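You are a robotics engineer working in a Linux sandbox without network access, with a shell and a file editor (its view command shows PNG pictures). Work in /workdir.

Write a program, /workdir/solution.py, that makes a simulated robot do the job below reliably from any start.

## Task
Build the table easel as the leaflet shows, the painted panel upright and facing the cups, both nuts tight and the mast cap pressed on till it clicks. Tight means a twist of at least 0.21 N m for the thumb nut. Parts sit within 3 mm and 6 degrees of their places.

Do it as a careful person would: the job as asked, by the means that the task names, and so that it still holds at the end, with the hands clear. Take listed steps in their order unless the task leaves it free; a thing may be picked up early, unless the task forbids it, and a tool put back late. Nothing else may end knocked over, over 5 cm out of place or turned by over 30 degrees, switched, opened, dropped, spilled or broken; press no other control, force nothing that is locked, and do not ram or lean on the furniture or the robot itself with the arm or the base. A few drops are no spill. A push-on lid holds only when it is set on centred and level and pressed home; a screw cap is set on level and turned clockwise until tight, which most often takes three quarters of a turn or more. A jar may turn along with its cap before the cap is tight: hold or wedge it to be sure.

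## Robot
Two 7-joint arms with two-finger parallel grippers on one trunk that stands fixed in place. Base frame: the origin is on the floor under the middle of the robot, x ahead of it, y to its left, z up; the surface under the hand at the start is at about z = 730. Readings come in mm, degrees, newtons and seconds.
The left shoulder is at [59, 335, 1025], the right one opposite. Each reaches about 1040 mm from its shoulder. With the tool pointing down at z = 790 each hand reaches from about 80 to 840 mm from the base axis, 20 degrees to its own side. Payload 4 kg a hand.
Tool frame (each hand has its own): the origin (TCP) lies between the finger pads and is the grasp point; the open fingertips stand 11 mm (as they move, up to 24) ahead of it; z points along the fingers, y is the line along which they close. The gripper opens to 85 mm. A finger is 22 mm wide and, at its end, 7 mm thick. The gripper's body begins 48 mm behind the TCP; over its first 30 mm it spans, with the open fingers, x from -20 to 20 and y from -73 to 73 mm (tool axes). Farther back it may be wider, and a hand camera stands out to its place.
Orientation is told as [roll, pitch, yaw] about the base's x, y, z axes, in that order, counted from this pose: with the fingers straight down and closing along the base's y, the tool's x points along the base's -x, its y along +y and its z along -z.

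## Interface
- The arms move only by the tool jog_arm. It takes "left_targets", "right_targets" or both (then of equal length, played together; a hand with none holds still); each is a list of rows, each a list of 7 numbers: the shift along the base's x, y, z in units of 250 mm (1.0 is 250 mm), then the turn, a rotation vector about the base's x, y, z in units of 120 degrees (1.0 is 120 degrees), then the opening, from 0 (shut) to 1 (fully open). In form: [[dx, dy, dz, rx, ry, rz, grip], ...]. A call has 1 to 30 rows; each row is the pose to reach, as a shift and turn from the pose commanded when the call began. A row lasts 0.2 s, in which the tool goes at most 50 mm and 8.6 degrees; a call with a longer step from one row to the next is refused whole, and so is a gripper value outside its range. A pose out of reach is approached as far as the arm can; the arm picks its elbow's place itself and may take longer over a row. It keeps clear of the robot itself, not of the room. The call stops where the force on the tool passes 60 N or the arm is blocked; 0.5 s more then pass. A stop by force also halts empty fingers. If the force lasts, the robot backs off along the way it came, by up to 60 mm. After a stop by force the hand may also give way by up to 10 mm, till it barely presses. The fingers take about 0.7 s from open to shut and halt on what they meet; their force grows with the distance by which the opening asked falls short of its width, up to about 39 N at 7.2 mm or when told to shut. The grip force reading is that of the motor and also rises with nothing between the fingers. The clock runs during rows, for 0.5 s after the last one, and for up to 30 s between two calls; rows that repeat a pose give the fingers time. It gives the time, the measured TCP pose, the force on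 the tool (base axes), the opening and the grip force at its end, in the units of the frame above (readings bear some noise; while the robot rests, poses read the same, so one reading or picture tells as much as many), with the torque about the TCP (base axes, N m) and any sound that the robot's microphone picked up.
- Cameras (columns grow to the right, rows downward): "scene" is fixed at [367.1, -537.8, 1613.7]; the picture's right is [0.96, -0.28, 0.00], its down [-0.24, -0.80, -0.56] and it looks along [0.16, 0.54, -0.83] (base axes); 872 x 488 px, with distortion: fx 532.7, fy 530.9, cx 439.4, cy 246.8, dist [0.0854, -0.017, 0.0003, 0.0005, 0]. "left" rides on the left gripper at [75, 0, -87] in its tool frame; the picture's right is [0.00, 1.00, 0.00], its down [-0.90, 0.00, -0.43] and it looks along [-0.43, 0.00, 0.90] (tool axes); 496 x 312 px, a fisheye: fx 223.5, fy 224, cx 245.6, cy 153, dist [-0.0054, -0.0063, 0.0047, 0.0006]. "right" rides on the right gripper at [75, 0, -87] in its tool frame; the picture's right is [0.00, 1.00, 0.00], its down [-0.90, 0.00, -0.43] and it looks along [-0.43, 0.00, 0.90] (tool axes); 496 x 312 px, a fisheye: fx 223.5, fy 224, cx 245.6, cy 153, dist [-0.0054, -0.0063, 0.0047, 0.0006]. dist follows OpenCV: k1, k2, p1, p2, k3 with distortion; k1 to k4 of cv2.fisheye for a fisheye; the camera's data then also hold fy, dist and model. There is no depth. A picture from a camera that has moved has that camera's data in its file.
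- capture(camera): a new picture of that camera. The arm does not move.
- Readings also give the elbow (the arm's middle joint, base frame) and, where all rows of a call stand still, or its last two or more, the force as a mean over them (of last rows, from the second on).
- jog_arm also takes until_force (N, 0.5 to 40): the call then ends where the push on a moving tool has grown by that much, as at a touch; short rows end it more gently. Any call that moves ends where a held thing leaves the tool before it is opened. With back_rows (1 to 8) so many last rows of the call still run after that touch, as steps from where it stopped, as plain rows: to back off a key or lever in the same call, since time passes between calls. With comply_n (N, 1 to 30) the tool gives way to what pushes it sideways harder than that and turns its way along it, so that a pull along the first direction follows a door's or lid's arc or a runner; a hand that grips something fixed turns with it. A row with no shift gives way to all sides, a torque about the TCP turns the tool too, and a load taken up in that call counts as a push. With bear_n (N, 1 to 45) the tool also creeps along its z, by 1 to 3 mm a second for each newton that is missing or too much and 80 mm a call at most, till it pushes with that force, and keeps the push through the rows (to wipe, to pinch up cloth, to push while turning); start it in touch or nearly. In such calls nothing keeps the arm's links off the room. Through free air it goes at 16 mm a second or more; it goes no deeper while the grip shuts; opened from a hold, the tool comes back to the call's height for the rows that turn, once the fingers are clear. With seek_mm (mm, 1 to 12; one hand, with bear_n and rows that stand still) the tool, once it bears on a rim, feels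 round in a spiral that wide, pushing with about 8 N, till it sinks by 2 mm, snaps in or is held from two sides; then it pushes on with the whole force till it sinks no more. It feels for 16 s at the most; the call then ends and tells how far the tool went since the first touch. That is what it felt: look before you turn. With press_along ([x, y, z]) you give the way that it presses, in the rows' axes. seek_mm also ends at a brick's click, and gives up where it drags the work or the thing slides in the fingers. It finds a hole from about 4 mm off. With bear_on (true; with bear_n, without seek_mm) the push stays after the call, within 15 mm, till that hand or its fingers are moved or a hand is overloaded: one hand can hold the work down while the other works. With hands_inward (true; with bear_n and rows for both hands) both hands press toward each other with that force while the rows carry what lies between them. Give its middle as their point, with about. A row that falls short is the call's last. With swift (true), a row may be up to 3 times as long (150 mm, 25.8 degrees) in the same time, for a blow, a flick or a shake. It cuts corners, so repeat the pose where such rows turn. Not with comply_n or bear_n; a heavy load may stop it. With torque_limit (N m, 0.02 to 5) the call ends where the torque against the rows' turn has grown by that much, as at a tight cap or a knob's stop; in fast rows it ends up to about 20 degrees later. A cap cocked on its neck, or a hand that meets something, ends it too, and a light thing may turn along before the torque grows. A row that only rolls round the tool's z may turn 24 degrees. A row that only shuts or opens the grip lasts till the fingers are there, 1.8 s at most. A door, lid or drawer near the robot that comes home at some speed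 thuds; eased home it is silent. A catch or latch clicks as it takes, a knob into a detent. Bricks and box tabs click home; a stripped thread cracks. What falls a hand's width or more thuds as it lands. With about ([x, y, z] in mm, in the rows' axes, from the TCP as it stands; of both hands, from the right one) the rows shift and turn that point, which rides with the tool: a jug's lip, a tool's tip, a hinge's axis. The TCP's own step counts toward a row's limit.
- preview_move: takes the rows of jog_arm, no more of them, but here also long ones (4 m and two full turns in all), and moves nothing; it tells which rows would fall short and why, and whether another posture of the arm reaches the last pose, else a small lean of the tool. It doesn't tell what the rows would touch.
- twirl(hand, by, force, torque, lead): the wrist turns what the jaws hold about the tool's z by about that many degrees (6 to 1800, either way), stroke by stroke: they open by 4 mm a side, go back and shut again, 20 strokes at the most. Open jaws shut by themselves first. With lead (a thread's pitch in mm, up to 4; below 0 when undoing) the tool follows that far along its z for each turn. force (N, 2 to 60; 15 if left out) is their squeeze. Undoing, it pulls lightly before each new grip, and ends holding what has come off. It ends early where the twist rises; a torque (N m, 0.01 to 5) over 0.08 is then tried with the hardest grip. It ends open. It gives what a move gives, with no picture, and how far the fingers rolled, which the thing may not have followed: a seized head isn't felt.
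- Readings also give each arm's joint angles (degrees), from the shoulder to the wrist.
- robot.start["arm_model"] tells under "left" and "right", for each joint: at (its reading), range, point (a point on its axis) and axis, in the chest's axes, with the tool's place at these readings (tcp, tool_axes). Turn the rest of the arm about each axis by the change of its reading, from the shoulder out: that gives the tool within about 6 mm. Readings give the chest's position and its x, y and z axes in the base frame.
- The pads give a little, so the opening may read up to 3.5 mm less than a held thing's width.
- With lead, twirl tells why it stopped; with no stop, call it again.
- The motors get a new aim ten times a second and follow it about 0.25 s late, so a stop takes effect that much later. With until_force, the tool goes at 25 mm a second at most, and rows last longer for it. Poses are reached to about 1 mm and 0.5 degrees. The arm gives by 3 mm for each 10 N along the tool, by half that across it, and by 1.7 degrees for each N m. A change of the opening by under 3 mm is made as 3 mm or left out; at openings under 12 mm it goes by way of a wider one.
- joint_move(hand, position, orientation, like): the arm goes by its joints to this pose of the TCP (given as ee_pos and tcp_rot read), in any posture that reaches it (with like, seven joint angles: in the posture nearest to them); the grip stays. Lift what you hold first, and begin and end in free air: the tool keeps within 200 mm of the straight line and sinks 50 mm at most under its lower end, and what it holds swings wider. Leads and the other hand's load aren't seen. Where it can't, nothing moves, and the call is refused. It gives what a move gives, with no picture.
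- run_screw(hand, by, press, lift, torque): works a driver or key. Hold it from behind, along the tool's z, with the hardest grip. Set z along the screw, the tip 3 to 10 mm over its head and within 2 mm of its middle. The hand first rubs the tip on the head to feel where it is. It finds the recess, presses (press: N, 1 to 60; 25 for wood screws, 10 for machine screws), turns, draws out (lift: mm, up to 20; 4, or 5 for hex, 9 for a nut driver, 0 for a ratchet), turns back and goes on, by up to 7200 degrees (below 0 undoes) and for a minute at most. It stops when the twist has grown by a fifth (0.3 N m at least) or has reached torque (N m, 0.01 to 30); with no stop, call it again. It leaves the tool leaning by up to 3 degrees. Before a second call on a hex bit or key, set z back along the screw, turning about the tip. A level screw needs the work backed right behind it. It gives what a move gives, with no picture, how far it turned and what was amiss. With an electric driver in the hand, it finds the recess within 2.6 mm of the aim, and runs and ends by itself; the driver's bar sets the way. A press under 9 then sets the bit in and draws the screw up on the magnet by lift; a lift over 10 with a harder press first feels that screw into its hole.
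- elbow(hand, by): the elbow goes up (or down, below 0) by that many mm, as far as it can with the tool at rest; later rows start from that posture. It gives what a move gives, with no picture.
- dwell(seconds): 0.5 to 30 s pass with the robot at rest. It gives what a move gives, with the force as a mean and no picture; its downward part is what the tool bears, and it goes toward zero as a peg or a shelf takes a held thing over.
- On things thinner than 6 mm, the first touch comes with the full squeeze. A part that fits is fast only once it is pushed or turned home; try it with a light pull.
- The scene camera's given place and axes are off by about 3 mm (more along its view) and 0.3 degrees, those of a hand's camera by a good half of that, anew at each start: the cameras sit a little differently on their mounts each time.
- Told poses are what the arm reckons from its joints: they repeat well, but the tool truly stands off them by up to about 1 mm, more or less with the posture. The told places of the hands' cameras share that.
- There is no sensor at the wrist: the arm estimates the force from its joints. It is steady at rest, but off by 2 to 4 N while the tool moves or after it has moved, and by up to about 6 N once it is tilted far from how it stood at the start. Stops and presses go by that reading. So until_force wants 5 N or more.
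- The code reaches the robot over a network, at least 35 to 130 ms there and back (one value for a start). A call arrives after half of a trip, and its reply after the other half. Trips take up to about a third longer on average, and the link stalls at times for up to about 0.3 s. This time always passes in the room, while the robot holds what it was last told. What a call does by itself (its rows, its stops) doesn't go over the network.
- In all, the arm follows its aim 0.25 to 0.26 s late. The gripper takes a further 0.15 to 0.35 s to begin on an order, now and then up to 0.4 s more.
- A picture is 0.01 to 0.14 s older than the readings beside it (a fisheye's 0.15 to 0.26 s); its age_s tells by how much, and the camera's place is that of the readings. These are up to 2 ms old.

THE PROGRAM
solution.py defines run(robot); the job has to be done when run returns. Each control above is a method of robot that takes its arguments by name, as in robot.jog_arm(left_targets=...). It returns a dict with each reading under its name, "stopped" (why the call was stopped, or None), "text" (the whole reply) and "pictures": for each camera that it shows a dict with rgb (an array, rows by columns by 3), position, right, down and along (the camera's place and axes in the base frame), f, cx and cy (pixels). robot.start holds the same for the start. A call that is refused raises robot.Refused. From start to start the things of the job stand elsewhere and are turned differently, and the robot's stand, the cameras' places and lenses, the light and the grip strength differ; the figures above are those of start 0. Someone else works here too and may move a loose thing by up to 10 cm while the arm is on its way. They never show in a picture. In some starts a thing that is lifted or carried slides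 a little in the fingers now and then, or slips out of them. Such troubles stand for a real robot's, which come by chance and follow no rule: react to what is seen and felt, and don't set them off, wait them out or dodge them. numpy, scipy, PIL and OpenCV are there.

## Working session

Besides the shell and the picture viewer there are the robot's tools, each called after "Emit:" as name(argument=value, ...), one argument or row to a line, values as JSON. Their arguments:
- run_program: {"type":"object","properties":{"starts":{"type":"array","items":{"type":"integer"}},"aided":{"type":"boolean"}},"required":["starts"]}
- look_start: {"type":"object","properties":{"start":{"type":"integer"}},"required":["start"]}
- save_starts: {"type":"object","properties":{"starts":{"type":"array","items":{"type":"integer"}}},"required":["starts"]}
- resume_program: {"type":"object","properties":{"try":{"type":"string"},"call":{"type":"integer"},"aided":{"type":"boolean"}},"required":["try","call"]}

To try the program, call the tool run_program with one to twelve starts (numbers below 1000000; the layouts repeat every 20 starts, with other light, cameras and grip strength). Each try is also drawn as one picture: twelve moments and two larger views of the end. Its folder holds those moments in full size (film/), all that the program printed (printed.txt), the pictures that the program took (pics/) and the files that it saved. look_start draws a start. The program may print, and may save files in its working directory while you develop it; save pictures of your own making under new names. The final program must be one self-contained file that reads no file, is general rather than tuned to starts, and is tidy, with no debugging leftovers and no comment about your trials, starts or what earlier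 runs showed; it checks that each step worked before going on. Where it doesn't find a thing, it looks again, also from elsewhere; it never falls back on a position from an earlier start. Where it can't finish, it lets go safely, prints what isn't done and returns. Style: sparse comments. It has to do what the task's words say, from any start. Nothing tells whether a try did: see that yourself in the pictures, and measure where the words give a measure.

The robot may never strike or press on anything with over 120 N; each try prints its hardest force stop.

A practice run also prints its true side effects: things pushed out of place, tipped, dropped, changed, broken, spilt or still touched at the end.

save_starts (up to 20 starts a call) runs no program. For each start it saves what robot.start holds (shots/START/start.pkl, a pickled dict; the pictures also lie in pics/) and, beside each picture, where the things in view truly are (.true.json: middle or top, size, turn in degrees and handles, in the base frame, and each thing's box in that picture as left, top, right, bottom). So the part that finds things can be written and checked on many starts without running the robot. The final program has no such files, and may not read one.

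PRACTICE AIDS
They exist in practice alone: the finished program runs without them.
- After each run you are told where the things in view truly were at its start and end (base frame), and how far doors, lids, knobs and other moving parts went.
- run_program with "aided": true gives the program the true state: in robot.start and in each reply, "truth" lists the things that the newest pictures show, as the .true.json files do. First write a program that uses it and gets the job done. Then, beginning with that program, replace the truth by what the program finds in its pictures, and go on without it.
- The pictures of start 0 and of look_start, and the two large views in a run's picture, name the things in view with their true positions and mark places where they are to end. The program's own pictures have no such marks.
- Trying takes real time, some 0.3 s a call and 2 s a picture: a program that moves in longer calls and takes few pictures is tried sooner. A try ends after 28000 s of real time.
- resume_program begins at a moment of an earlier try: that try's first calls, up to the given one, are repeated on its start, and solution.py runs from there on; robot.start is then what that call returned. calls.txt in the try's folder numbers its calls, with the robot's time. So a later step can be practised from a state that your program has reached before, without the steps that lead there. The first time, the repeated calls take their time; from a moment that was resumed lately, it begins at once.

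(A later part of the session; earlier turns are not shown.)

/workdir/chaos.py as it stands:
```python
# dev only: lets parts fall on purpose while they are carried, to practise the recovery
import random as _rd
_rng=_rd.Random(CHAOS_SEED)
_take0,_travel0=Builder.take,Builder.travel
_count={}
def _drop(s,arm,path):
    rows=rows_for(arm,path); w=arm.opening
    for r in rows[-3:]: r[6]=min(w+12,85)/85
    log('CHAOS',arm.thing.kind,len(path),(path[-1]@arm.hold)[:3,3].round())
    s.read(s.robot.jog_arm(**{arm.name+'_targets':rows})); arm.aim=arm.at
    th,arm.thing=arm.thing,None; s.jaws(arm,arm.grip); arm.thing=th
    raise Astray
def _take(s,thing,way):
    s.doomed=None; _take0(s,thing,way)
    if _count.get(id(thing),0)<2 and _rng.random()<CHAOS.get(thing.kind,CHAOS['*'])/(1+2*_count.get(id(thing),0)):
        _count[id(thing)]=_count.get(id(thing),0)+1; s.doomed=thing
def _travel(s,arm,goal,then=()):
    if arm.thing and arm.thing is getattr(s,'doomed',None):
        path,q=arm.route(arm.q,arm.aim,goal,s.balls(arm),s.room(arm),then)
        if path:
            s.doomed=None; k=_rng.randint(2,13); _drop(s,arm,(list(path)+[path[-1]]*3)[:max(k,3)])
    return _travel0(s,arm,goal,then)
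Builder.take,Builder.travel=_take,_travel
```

```bash
cd /workdir && wc -l src/*.py && cat build.sh && cat trial.py
```

```text
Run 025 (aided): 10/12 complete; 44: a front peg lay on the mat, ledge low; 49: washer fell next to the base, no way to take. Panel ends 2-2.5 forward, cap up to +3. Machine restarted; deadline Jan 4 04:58
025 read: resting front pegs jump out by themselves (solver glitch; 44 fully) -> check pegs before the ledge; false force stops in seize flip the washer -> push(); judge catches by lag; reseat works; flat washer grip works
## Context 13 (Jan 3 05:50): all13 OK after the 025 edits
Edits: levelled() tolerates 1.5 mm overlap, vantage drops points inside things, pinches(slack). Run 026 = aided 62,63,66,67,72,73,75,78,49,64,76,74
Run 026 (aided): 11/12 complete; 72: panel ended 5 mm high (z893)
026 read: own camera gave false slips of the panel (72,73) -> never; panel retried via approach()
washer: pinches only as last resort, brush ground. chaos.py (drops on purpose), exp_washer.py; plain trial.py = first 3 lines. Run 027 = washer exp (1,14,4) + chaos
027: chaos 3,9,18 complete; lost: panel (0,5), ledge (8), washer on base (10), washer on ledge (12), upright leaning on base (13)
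   107 src/a_geom.py
   188 src/b_shape.py
    71 src/c_parts.py
   268 src/d_view.py
   317 src/e_find.py
   190 src/f_arm.py
   201 src/g_plan.py
   347 src/h_rig.py
   981 src/i_job.py
  2670 total
#!/bin/bash
# build.sh [final]: joins src/*.py; 'final' strips the lines marked '# dev'
cd /workdir
if [ "$1" = final ]; then cat src/*.py | grep -v '# dev$' | cat -s > tmp/s.py; python - <<'P'
import re
s=''.join(l for f in sorted(__import__('glob').glob('/workdir/src/*.py')) for l in open(f) if not l.rstrip().endswith('# dev'))
open('/workdir/solution.py','w').write(re.sub(r'\n{4,}','\n\n\n',s))
P
else cat src/*.py > solution.py; fi
python -m py_compile solution.py && wc -l solution.py
G=globals(); G['G']=G; exec(open('/workdir/devrun.py').read(), G)
n=_START.get(round(robot.start['left_ee_pos'][0],1))
log('start',n)
if n in (1,14,4): exec(open('/workdir/exp_washer.py').read(), G)
else:
    G['CHAOS_SEED']=(n or 17)+100; G['CHAOS']={'*':.4,'panel':.0 if n not in (0,5) else 1,'ledge':.6,'rail':.6,'clamp':.6,'mast':.6,'cap':.6}
    exec(open('/workdir/chaos.py').read(), G)
```

```bash
cd /workdir && cat src/e_find.py
```

```text
# ---------------------------------------------------------------- finding things

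LANDMARKS = ('mat', 'base', 'block', 'leaflet')
FLAT = doubt((8., 8., .05), (.02, .02, 8.))


# How far the tops of the easel's flat parts lie over their origins.
TOPS = {'base': 0., 'ledge': 20., 'rail': 22.}


def ground(points, things, ease=10.):
    """Height of the table, the mat or the easel under the points."""
    height = np.full(points.shape[:-1], TABLE if things else MAT)
    for thing in things:
        if thing.kind == 'mat' or thing.kind in TOPS and thing.T[2, 3] > MAT + 20:
            top = thing.T[2, 3] + TOPS.get(thing.kind, 0)
            local = place(inv(thing.T), points)[..., :2] - thing.shape.middle[:2]
            inside = np.min(thing.shape.solids.half[0, :2] - np.abs(local), -1)
            share = ramp(inside, -ease, ease) if thing.kind == 'mat' else ramp(inside, 0, .1) * ((top < MAT + 40) | (points[..., 2] > top - 5))
            height = np.maximum(height, TABLE + (top - TABLE) * share)
    return height


def spread(rows, n):
    return rows[np.unique(np.linspace(0, len(rows) - 1, n).astype(int))] if len(rows) else rows


class Chart:
    """Pictures laid onto layers at even heights over the ground or a given level, as edge directions and colours."""
    LAYER = 8.

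    def __init__(self, views, xs, ys, things, cell=3., level=None):
        self.views, self.cell, self.corner = views, cell, np.array([xs[0], ys[0]])
        self.points = grid(xs, ys, cell, 0.)
        self.points[..., 2] = level or ground(self.points, things)
        self.tall, self.maps = [t for t in things if t.middle[2] > MAT + 50], {}

    def sights(self, layer):
        """For each view: where the layer lies in it, and how much it counts there."""
        points = self.points + Z * layer * self.LAYER
        coarse = cv2.resize(points, None, fx=.25, fy=.25)
        for view in self.views:
            seen = view.shows(view.project(coarse))
            seen[seen] = view.clear(coarse[seen], self.tall)
            weight = cv2.blur(seen.astype(np.float32), (3, 3)) ** 3 / norm(coarse - view.T[:3, 3]) ** 3 * 1e7
            yield view, view.project(points), cv2.resize(weight.astype(np.float32), points.shape[1::-1])

    def layer(self, layer, colour):
        if layer not in self.maps:
            total, sums = .03, dict.fromkeys([*COLOURS, 'cos', 'sin'], 0)
            for view, uv, weight in self.sights(layer):
                image = view.sample(view.image, uv)
                gx, gy = (cv2.Sobel(image, -1, *order, scale=.125) for order in ((0, 1), (1, 0)))
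                xx, yy, xy = (np.einsum('ijk,ijk->ij', *pair) for pair in ((gx, gx), (gy, gy), (gx, gy)))
                share = weight / (xx + yy + 50)
                sums['cos'] += (xx - yy) * share
                sums['sin'] += 2 * xy * share
                for name, likeness in zip(COLOURS, view.likeness(COLOURS, uv)):
                    sums[name] += likeness * weight
                total += weight
            self.maps[layer] = {k: cv2.GaussianBlur(v / total, None, .8).astype(np.float16) for k, v in sums.items()}
        return self.maps[layer][colour].astype(np.float32)

    def match(self, terms, layers):
        """The weighted sum of the maps, each taken at its offset from every cell."""
        h, w = self.points.shape[:2]
        out = np.zeros((h, w), np.float32)
        for (x, y, z), colour, weight in terms:
            key = int(round(z / self.LAYER)), colour
            if key not in layers:
                layers[key] = self.layer(*key)
            i, j = int(round(x / self.cell)), int(round(y / self.cell))
            if abs(i) < h and abs(j) < w:
                source = layers[key][max(i, 0):h + min(i, 0), max(j, 0):w + min(j, 0)]
                out[max(-i, 0):h - max(i, 0), max(-j, 0):w - max(j, 0)] += source * np.float32(weight)
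        return out

    def guesses(self, kind, rest, free, count, headings=None):
        """The best places and headings for a kind that rests in the given way."""
        shape = SHAPES[kind]
        T = pose(-rest @ shape.middle * [1, 1, 0] - Z * (shape.hull @ rest[2]).min(), rest)
        if kind == 'mat':
            T = np.eye(4)
        if kind == 'washer':
            T = shifted(T, Z * 4)
        eye = place(inv(T), [-1500, 0, 2000] if kind in ('panel', 'leaflet') else Z * 3000)
        points, across, rims, _ = shape.outline(eye)
        edges = np.stack([place(T, points), unit(across @ rest.T * [1, 1, 0])], 1)
        faces = shape.faces[(np.sum(shape.faces[:, 1] * unit(eye - shape.faces[:, 0]), 1) > .3), 0]
        inside, colour = place(T, faces[~shape.hides(eye, faces)]), shape.colour
        outside = edges[rims, 0] + edges[rims, 1] * 5
        outside = outside[~shape.hides(eye, place(inv(T), outside * [1, 1, 0]))]
        if kind == 'panel':
            inside, colour = place(T, WHEEL[WHEEL[:, 1] > WHEEL[:, 2] - .5] * 41 + [-2, 0, 75]), 'paint'
        edges, inside, outside = (spread(a[a.reshape(len(a), -1)[:, 2] < 85], n) for a, n in ((edges, 44), (inside, 20), (outside, 20)))
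        if headings is None:
            alike = 1 if kind in ROUND and abs(rest[2, 2]) > .99 else RESTS[kind][2]
            headings = np.arange(0, alike, np.clip(np.degrees(2.5 * self.cell / shape.radius), 2, 30))
        best, heading, layers = np.full(free.shape, -9.), np.zeros(free.shape), {}
        for a in headings:
            R = rot(Z * a)
            terms = [(p, colour, .5 / len(inside)) for p in inside @ R.T]
            terms += [(p, colour, -.3 / len(outside)) for p in outside @ R.T]
            for p, (x, y, _) in edges @ R.T:
                terms += [(p, 'cos', (x * x - y * y) / len(edges)), (p, 'sin', 2 * x * y / len(edges))]
            worth = self.match(terms, layers)
            heading[worth > best] = a
            best = np.maximum(best, worth)
        best[~free] = -9
        found = []
        for _ in range(count):
            at = np.unravel_index(best.argmax(), best.shape)
            if best[at] < .12 or found and best[at] < .5 * found[0][0]:
                break
            found.append((best[at], Thing(kind, pose(self.points[at], rot(Z * heading[at])) @ T)))
            best[norm(self.points - self.points[at]) < max(12, .15 * shape.radius)] = -9
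        return found


def best_views(thing, views, others, count):
    def worth(view):
        points = place(thing.T, spread(thing.shape.hull, 24))
        seen = view.shows(view.project(points))
        seen[seen] = view.clear(points[seen], [t for t in others if t is not thing])
        return np.sum(seen / norm(points - view.T[:3, 3]))
    return [v for v in sorted(views, key=worth, reverse=True)[:count] if worth(v) > 0]


def support(thing, views, others):
    """The length of a thing's edges that the pictures bear out, and the length that they should show."""
    sums = np.zeros(2)
    for view in views:
        points, across, rims, _ = thing.outline(view, others)
        if len(points):
            found, strength, scale = view.edges(place(thing.T, points), across @ thing.T[:3, :3].T, 2.5)
            weight = np.minimum(scale * thing.shape.step, 4) * np.where(rims, 1, .6)
            sums += [weight @ (ramp(strength, 2, 7) * np.exp(-(found / (.7 + .25 * scale)) ** 2)), weight.sum()]
    return sums


def tint(thing, views, others):
    """The share of a thing's visible surface that has its colour."""
    shape, sums = thing.shape, np.array([.2, .5])
    for view in views:
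        eye = place(inv(thing.T), view.T[:3, 3])
        faces = shape.faces[np.sum(shape.faces[:, 1] * unit(eye - shape.faces[:, 0]), 1) > .3, 0]
        # The panel's edges are bare wood.
        faces = place(thing.T, faces[~shape.hides(eye, faces) & ((thing.kind != 'panel') | (faces[:, 0] < -1.9))])
        faces = faces[view.shows(view.project(faces)) & view.clear(faces, [t for t in others if t is not thing])]
        if len(faces):
            weight = (300 / norm(thing.middle - view.T[:3, 3])) ** 2
            sums += [view.likeness([shape.colour], view.project(faces))[0].sum() * weight, len(faces) * weight]
    return sums[0] / sums[1]


def merit(thing, views, others):
    """Near 0.8 for a thing that is plainly there, under 0.4 for one that is not."""
    shown, due = support(thing, views, others)
    return shown / (due + 20) * ramp(tint(thing, views, others), .05, .35)


def update(thing, views, others, near, far, prior=None, riders=(), jumps=(), credible=lambda T: True):
    """Fits a thing near its expected pose, unless the pictures clearly show that it has moved. Tells whether it has."""
    group, prior = (thing, *riders), thing.T if prior is None else prior
    links, about = [inv(thing.T) @ t.T for t in group], thing.shape.middle

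    def settle(T):
        for part, link in zip(group, links):
            part.T = squared(T @ link)

    def fit(start, reaches, trust):
        # A thing that looks a little too small seems to lie farther off, which is no real shift.
        depth = np.r_[.02 * (place(prior, about) - views[-1].T[:3, 3]), 0, 0, 0]
        lenient = np.linalg.inv(np.linalg.inv(trust) + np.outer(depth, depth))
        settle(start)
        refine(thing, views, others, reaches, lenient, prior, riders)
        shown, due = sum(support(part, views, others) for part in group)
        miss = np.linalg.solve(trust, lenient @ offset(thing.T, prior, about))
        return shown - .3 * due - miss @ far @ miss, due, miss @ near @ miss, nudged(prior, miss, place(prior, about))

    worth, due, surprise, T = fit(thing.T, (4, 3, 2, 1.5), near)
    better, _, _, moved = max((fit(start, (8, 6, 4, 3, 2, 1.5), far) for start in (T, *jumps)), key=lambda f: f[0])
    changed = due > 40 and (better > worth + .08 * due + 6 or surprise > 14 and better > worth - 3) and credible(moved)
    if changed: log('   moved', thing.kind, round(worth), round(better), round(due), round(surprise), offset(moved, prior, thing.shape.middle).round(1))  # dev
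    settle(moved if changed else T)
    return changed


def resemblance(kind, old, was, view, T):
    """The share of the edges of a thing in an old picture that a new one shows alike, given its poses in both."""
    points, across, _, _ = Thing(kind, was).outline(old)
    if not len(points):
        return 0.
    (a, first, _), (b, second, _) = (v.edges(place(P, points), across @ P[:3, :3].T, 2.5) for v, P in ((old, was), (view, T)))
    weight = ramp(first, 3, 8)
    return weight @ (ramp(second, 2, 5) * np.exp(-((a - b) / .7) ** 2)) / (weight.sum() + 3)


def overlap(thing, others):
    """The share of a thing that lies inside others or under the table."""
    points = place(thing.T, thing.shape.faces[:, 0] - thing.shape.faces[:, 1] * 1.5)
    inside = points[:, 2] < TABLE - 1
    for other in others:
        if other is not thing and norm(other.middle - thing.middle) < other.shape.radius + thing.shape.radius:
            inside |= other.shape.holds(place(inv(other.T), points))
    return inside.mean()


def variants(thing, fallen):
    """Poses that a first fit may have been taken for."""
    x, y, z = thing.T[:3, :3].T
    turns = {'ledge': [y * 15, y * -15, Z * 180], 'rail': [y * a for a in (20, -20, 90, -90, 180) if fallen or (rot(y * a) @ z)[2] > -.4],
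             'clamp': [x * 20, x * -20, y * 15, y * -15, Z * 180]}.get(thing.kind, [])
    if thing.kind in ('upright', 'mast', 'peg'):
        turns = [Z * 180] + [z * 90] * fallen
    if thing.kind in ('nut', 'cap', 'cup'):
        axes = [Z, -Z, -z] + [n * np.sin(a) + Z * np.cos(a) for a, k in ((.5, 6), (1, 9), (1.57, 12), (2.2, 6)) for n in circle(k)]
        turns = [rotvec(swing(z, axis)) for axis in axes if fallen or axis[2] > -.3]
    return [Thing(thing.kind, turned(thing.T, turn, thing.middle)) for turn in turns]


def trust_in(thing):
    if thing.kind == 'washer':
        return doubt(5., 2.)
    return FLAT if thing.kind in LANDMARKS else doubt(5., 15.)


def levelled(thing, things, fallen=False):
    """The thing lying flat on the ground, if it all but does."""
    R, hull = thing.T[:3, :3], place(thing.T, thing.shape.hull)
    inward = unit((thing.middle - hull) * [1, 1, 0]) * (9 if thing.kind == 'washer' else 1.5)
    floor = ground(hull + inward, [t for t in things if t is not thing], .1)
    k = np.abs(R[2]).argmax()
    up = R[:, k] * np.sign(R[2, k])
    if thing.kind in ROUND and k != 2:
        # Without its cradle a peg rests on its tip.
        up = unit(unit(Z - R[:, 2] * R[2, 2]) - R[:, 2] * .14 * (thing.kind == 'peg' and (fallen or thing.fallen)))
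    if angle(up, Z) > 18 or thing.kind == 'panel' or np.ptp(floor) > 1 and thing.kind != 'ledge':
        return None
    flat = Thing(thing.kind, turned(thing.T, rotvec(swing(up, Z)), thing.middle))
    sunk = floor.max() - place(flat.T, thing.shape.hull)[:, 2].min()
    flat.T = shifted(flat.T, Z * (sunk + 8 * (thing.kind == 'washer' and sunk < -4)))
    return flat if -3 < flat.middle[2] - thing.middle[2] < (3 if thing.kind == 'washer' else 6) else None


def polish(thing, views, things, fallen=False):
    """Tries other ways in which a thing may lie, and keeps the one that explains the most."""
    others = [t for t in things if t is not thing]
    views = best_views(thing, views, others, 5)

    def worth(fit):
        shown, due = support(fit, views, others)
        return (shown - .4 * due) * (1 - 3 * overlap(fit, others))

    fits = variants(thing, fallen)
    for fit in fits:
        refine(fit, views, others, (4, 3, 2), doubt(3., 12.))
    fits = [Thing(thing.kind, thing.T)] + sorted(fits, key=worth)[-4:]
    for fit in fits:
        refine(fit, views, others, (3, 2.5, 2, 1.5, 1.5), trust_in(fit))
    best = max(fits, key=worth)
    flat = levelled(best, others, fallen)
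    if flat:
        refine(flat, views, others, (3, 2, 1.5), FLAT)
    thing.T = flat.T if flat and (worth(flat) > .8 * worth(best) or gap(flat.T, best.T)[1] < 3) else best.T


def landmark(chart, kind, things, headings=None):
    """The mat, the easel's base or the leaflet, or None."""
    free = chart.points[..., 2] < TABLE + 6 if kind == 'leaflet' else chart.points[..., 2] > 0
    for likely, thing in chart.guesses(kind, RESTS[kind][0][0], free, 1, headings):
        log(kind, round(likely, 2), thing.middle)  # dev
        if likely > (.45 if kind == 'leaflet' else .58):
            refine(thing, best_views(thing, chart.views, things, 6), things, (7, 6, 5, 4, 3, 2, 1.5), FLAT)
            return thing


def search(chart, kind, count, things, fallen=False, rests=None):
    """Up to `count` more things of a kind that the chart's pictures show."""
    free = np.ones(chart.points.shape[:2], bool)
    standing = Solids.join(t.shape.solids.moved(t.T) for t in things if t.kind not in ('mat', 'base'))
    for i in range(len(standing)):
        free &= standing[i:i + 1].distance(chart.points.reshape(-1, 3) + Z * 7).reshape(free.shape) > 2
    rests = rests or RESTS[kind][0] + RESTS[kind][1] * fallen
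    guesses = [g for rest in rests for g in chart.guesses(kind, rest, free, count + 3)]
    guesses = sorted(guesses, key=lambda g: -g[0])[:count * len(rests) + 3]
    fits = []
    for likely, thing in guesses:
        views = best_views(thing, chart.views, things, 5)
        refine(thing, views, things, (6, 5, 4, 3, 2, 1.5), trust_in(thing))
        fits.append((likely + merit(thing, views, things) - overlap(thing, things), likely, thing))
    tried = []
    for rank, likely, thing in sorted(fits, key=lambda f: -f[0]):
        if rank < .65 or len(tried) > count + 1 or sum(worth > .65 for worth, _, _ in tried) >= count:
            break
        if all(norm(thing.middle - t.middle) > 6 or worth < .5 for worth, _, t in tried):
            polish(thing, chart.views, things, fallen)
            tried.append((merit(thing, best_views(thing, chart.views, things, 5), things) - overlap(thing, things), likely, thing))
    found = []
    for worth, likely, thing in sorted(tried, key=lambda f: -f[0] - .5 * f[1]):
        if worth > .4 and worth + likely > 1 and len(found) < count and overlap(thing, found) < .05:
            found.append(thing)
    log(kind, *[(round(w, 2), round(k, 2), *t.middle.astype(int).tolist(), int(angle(t.T[:3, 2], Z)), t in found) for w, k, t in tried])  # dev
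    return found


def rummage(views, kind, xs, ys, things):
    """Like search, for a fallen thing that leans on something or has landed on the easel."""
    found, props = [], []
    for rest in RESTS[kind][0] + RESTS[kind][1]:
        size = np.ptp(SHAPES[kind].hull @ rest.T, axis=0)[:2]
        props += [rot((Y, X)[size.argmax()] * np.degrees(rise / size.max())) @ rest for rise in (-50, -28, 28, 50) if size.max() > 40]
    for level in [MAT] + [t.T[2, 3] + TOPS[t.kind] for t in things if t.kind in TOPS and t.T[2, 3] > MAT + 20]:
        found += search(Chart(views, xs, ys, things, level=level), kind, 1, things, True, props * bool(level == MAT))
    return sorted(found, key=lambda thing: merit(thing, best_views(thing, views, things, 5), things))[-1:]
```

```bash
cd /workdir && cat t48.py lost.py ed.py; diff -r src tmp/src_027
```

```text
from lost import *
import dev
dev.log=print
for run in sys.argv[1:] or list(CASES)[:4]:
    V,T,kind,p=lost(run)
    for k in (2,3,6):
        t0=time.time(); xs,ys=p[:2,None]+[-190,250]
        f=rummage(V[:k],kind,xs,ys,T); print('==',run,k,[(x.middle-p,x.T[:3,2]) for x in f],'%.0fs'%(time.time()-t0))
        if f: break
# the pictures of a failed search at the end of a run: lost(run) -> views, things, kind, truth
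from nv import *
import json
CASES={'027_start8':('ledge',(409,-25,775)),'027_start10':('washer',(539,44,770)),'027_start12':('washer',(542,-52,825)),'027_start13':('upright',(751,31,763)),'027_start0':('panel',(592,-362,757)),'027_start5':('panel',(608,-433,797))}
def lost(run):
    f='tmp/lost_%s.pkl'%run
    if not os.path.exists(f):
        N=notes(run); last=N[-1]; names=sorted(glob.glob('runs/%s/pics/*.png'%run),key=lambda s:int(os.path.basename(s).split('_')[0]))
        names=[n for n in names if not os.path.basename(n).startswith('000')]
        mounts={}
        for v in N:
            if v.before: mounts[v.before['hand']]=(v.mount.error,v.grey)
        pickle.dump((names[last.number+2:],mounts,[(t.kind,t.T,t in last.focus) for t in last.things],last.before['fitted'] if last.before else {}),open(f,'wb'))
    names,mounts,things,fitted=pickle.load(open(f,'rb')); V=[]
    for n in names:
        c=json.load(open(n[:-3]+'json')); c['rgb']=cv2.imread(n)[...,::-1].copy(); h='left' if 'left' in n else 'right'
        m=Mount(); m.grey=mounts[h][1]; tool=pose(c['position'],np.array([c[k] for k in ('right','down','along')]).T)@inv(CAM)
        v=View(c,tool,36,m); m.error=mounts[h][0]; m.grey=v.grey=mounts[h][1]; V.append(v)
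    kind,truth=CASES[run]
    return V,[Thing(k,T) for k,T,x in things if not (x and k==kind)],kind,np.array(truth,float)
if __name__=='__main__':
    ims=[]
    for run in sys.argv[1:] or CASES:
        V,T,kind,p=lost(run); good=[]
        for i,v in enumerate(V):
            uv=v.project(p[None])
            if v.shows(uv)[0] and v.clear(p[None]+Z*3,T)[0]: good.append((norm(v.T[:3,3]-p),i,v,uv[0]))
        print(run,len(V),[(g[1],int(g[0])) for g in good])
        for d,i,v,(x,y) in sorted(good,key=lambda g:g[0])[:2]:
            r=int(max(SHAPES[kind].radius*1.4,50)*224/d); im=cv2.getRectSubPix(v.rgb,(2*r,2*r),(float(x),float(y))); ims.append(cv2.resize(im,(400,400),interpolation=cv2.INTER_CUBIC))
    sheet(ims)
def P(f): return '/workdir/src/'+[n for n in __import__('os').listdir('/workdir/src') if n.startswith(f)][0]
def sub(f,a,b,n=1):
    f=P(f); s=open(f).read(); assert s.count(a)>=1,(f,a); open(f,'w').write(s.replace(a,b) if n==0 else s.replace(a,b,n))
def cut(f,a,b,new):
    f=P(f); s=open(f).read(); i=s.index(a); j=s.index(b,i+1); open(f,'w').write(s[:i]+new+s[j:])
diff -r src/e_find.py tmp/src_027/e_find.py
9,12d8
< # How far the tops of the easel's flat parts lie over their origins.
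< TOPS = {'base': 0., 'ledge': 20., 'rail': 22.}
< 
< 
14c10
<     """Height of the table, the mat or the easel under the points."""
---
>     """Height of the table, mat or easel base under the points."""
17,18c13
<         if thing.kind == 'mat' or thing.kind in TOPS and thing.T[2, 3] > MAT + 20:
<             top = thing.T[2, 3] + TOPS.get(thing.kind, 0)
---
>         if thing.kind in ('mat', 'base'):
21,22c16,17
<             share = ramp(inside, -ease, ease) if thing.kind == 'mat' else ramp(inside, 0, .1) * ((top < MAT + 40) | (points[..., 2] > top - 5))
<             height = np.maximum(height, TABLE + (top - TABLE) * share)
---
>             share = ramp(inside, -ease, ease) if thing.kind == 'mat' else ramp(inside, 0, .1)
>             height = np.maximum(height, TABLE + (thing.T[2, 3] - TABLE) * share)
31c26
<     """Pictures laid onto layers at even heights over the ground or a given level, as edge directions and colours."""
---
>     """Pictures laid onto layers at even heights over the ground, as edge directions and colours."""
34c29
<     def __init__(self, views, xs, ys, things, cell=3., level=None):
---
>     def __init__(self, views, xs, ys, things, cell=3.):
37c32
<         self.points[..., 2] = level or ground(self.points, things)
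---
>         self.points[..., 2] = ground(self.points, things)
233,234c228
<     inward = unit((thing.middle - hull) * [1, 1, 0]) * (9 if thing.kind == 'washer' else 1.5)
<     floor = ground(hull + inward, [t for t in things if t is not thing], .1)
---
>     floor = ground(hull + 1.5 * unit((thing.middle - hull) * [1, 1, 0]), [t for t in things if t is not thing], .1)
280c274
< def search(chart, kind, count, things, fallen=False, rests=None):
---
> def search(chart, kind, count, things, fallen=False):
286,288c280,282
<     rests = rests or RESTS[kind][0] + RESTS[kind][1] * fallen
<     guesses = [g for rest in rests for g in chart.guesses(kind, rest, free, count + 3)]
<     guesses = sorted(guesses, key=lambda g: -g[0])[:count * len(rests) + 3]
---
>     usual, odd, _ = RESTS[kind]
>     guesses = [g for rest in usual + odd * fallen for g in chart.guesses(kind, rest, free, count + 3)]
>     guesses = sorted(guesses, key=lambda g: -g[0])[:count * len(usual + odd * fallen) + 3]
307,317d300
< 
< 
< def rummage(views, kind, xs, ys, things):
<     """Like search, for a fallen thing that leans on something or has landed on the easel."""
<     found, props = [], []
<     for rest in RESTS[kind][0] + RESTS[kind][1]:
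<         size = np.ptp(SHAPES[kind].hull @ rest.T, axis=0)[:2]
<         props += [rot((Y, X)[size.argmax()] * np.degrees(rise / size.max())) @ rest for rise in (-50, -28, 28, 50) if size.max() > 40]
<     for level in [MAT] + [t.T[2, 3] + TOPS[t.kind] for t in things if t.kind in TOPS and t.T[2, 3] > MAT + 20]:
<         found += search(Chart(views, xs, ys, things, level=level), kind, 1, things, True, props * bool(level == MAT))
<     return sorted(found, key=lambda thing: merit(thing, best_views(thing, views, things, 5), things))[-1:]
diff -r src/i_job.py tmp/src_027/i_job.py
233c233,234
<         sink = 1.6 * (thing.kind == 'washer' and thing.T[2, 3] < ground(thing.middle, self.things, .1) + 2)
---
>         sink = 1.2 * (thing.kind == 'washer' and thing.T[2, 3] < ground(thing.middle, self.things, .1) + 2)
>         sink *= getattr(self, 'sinking', 1)  # dev
```

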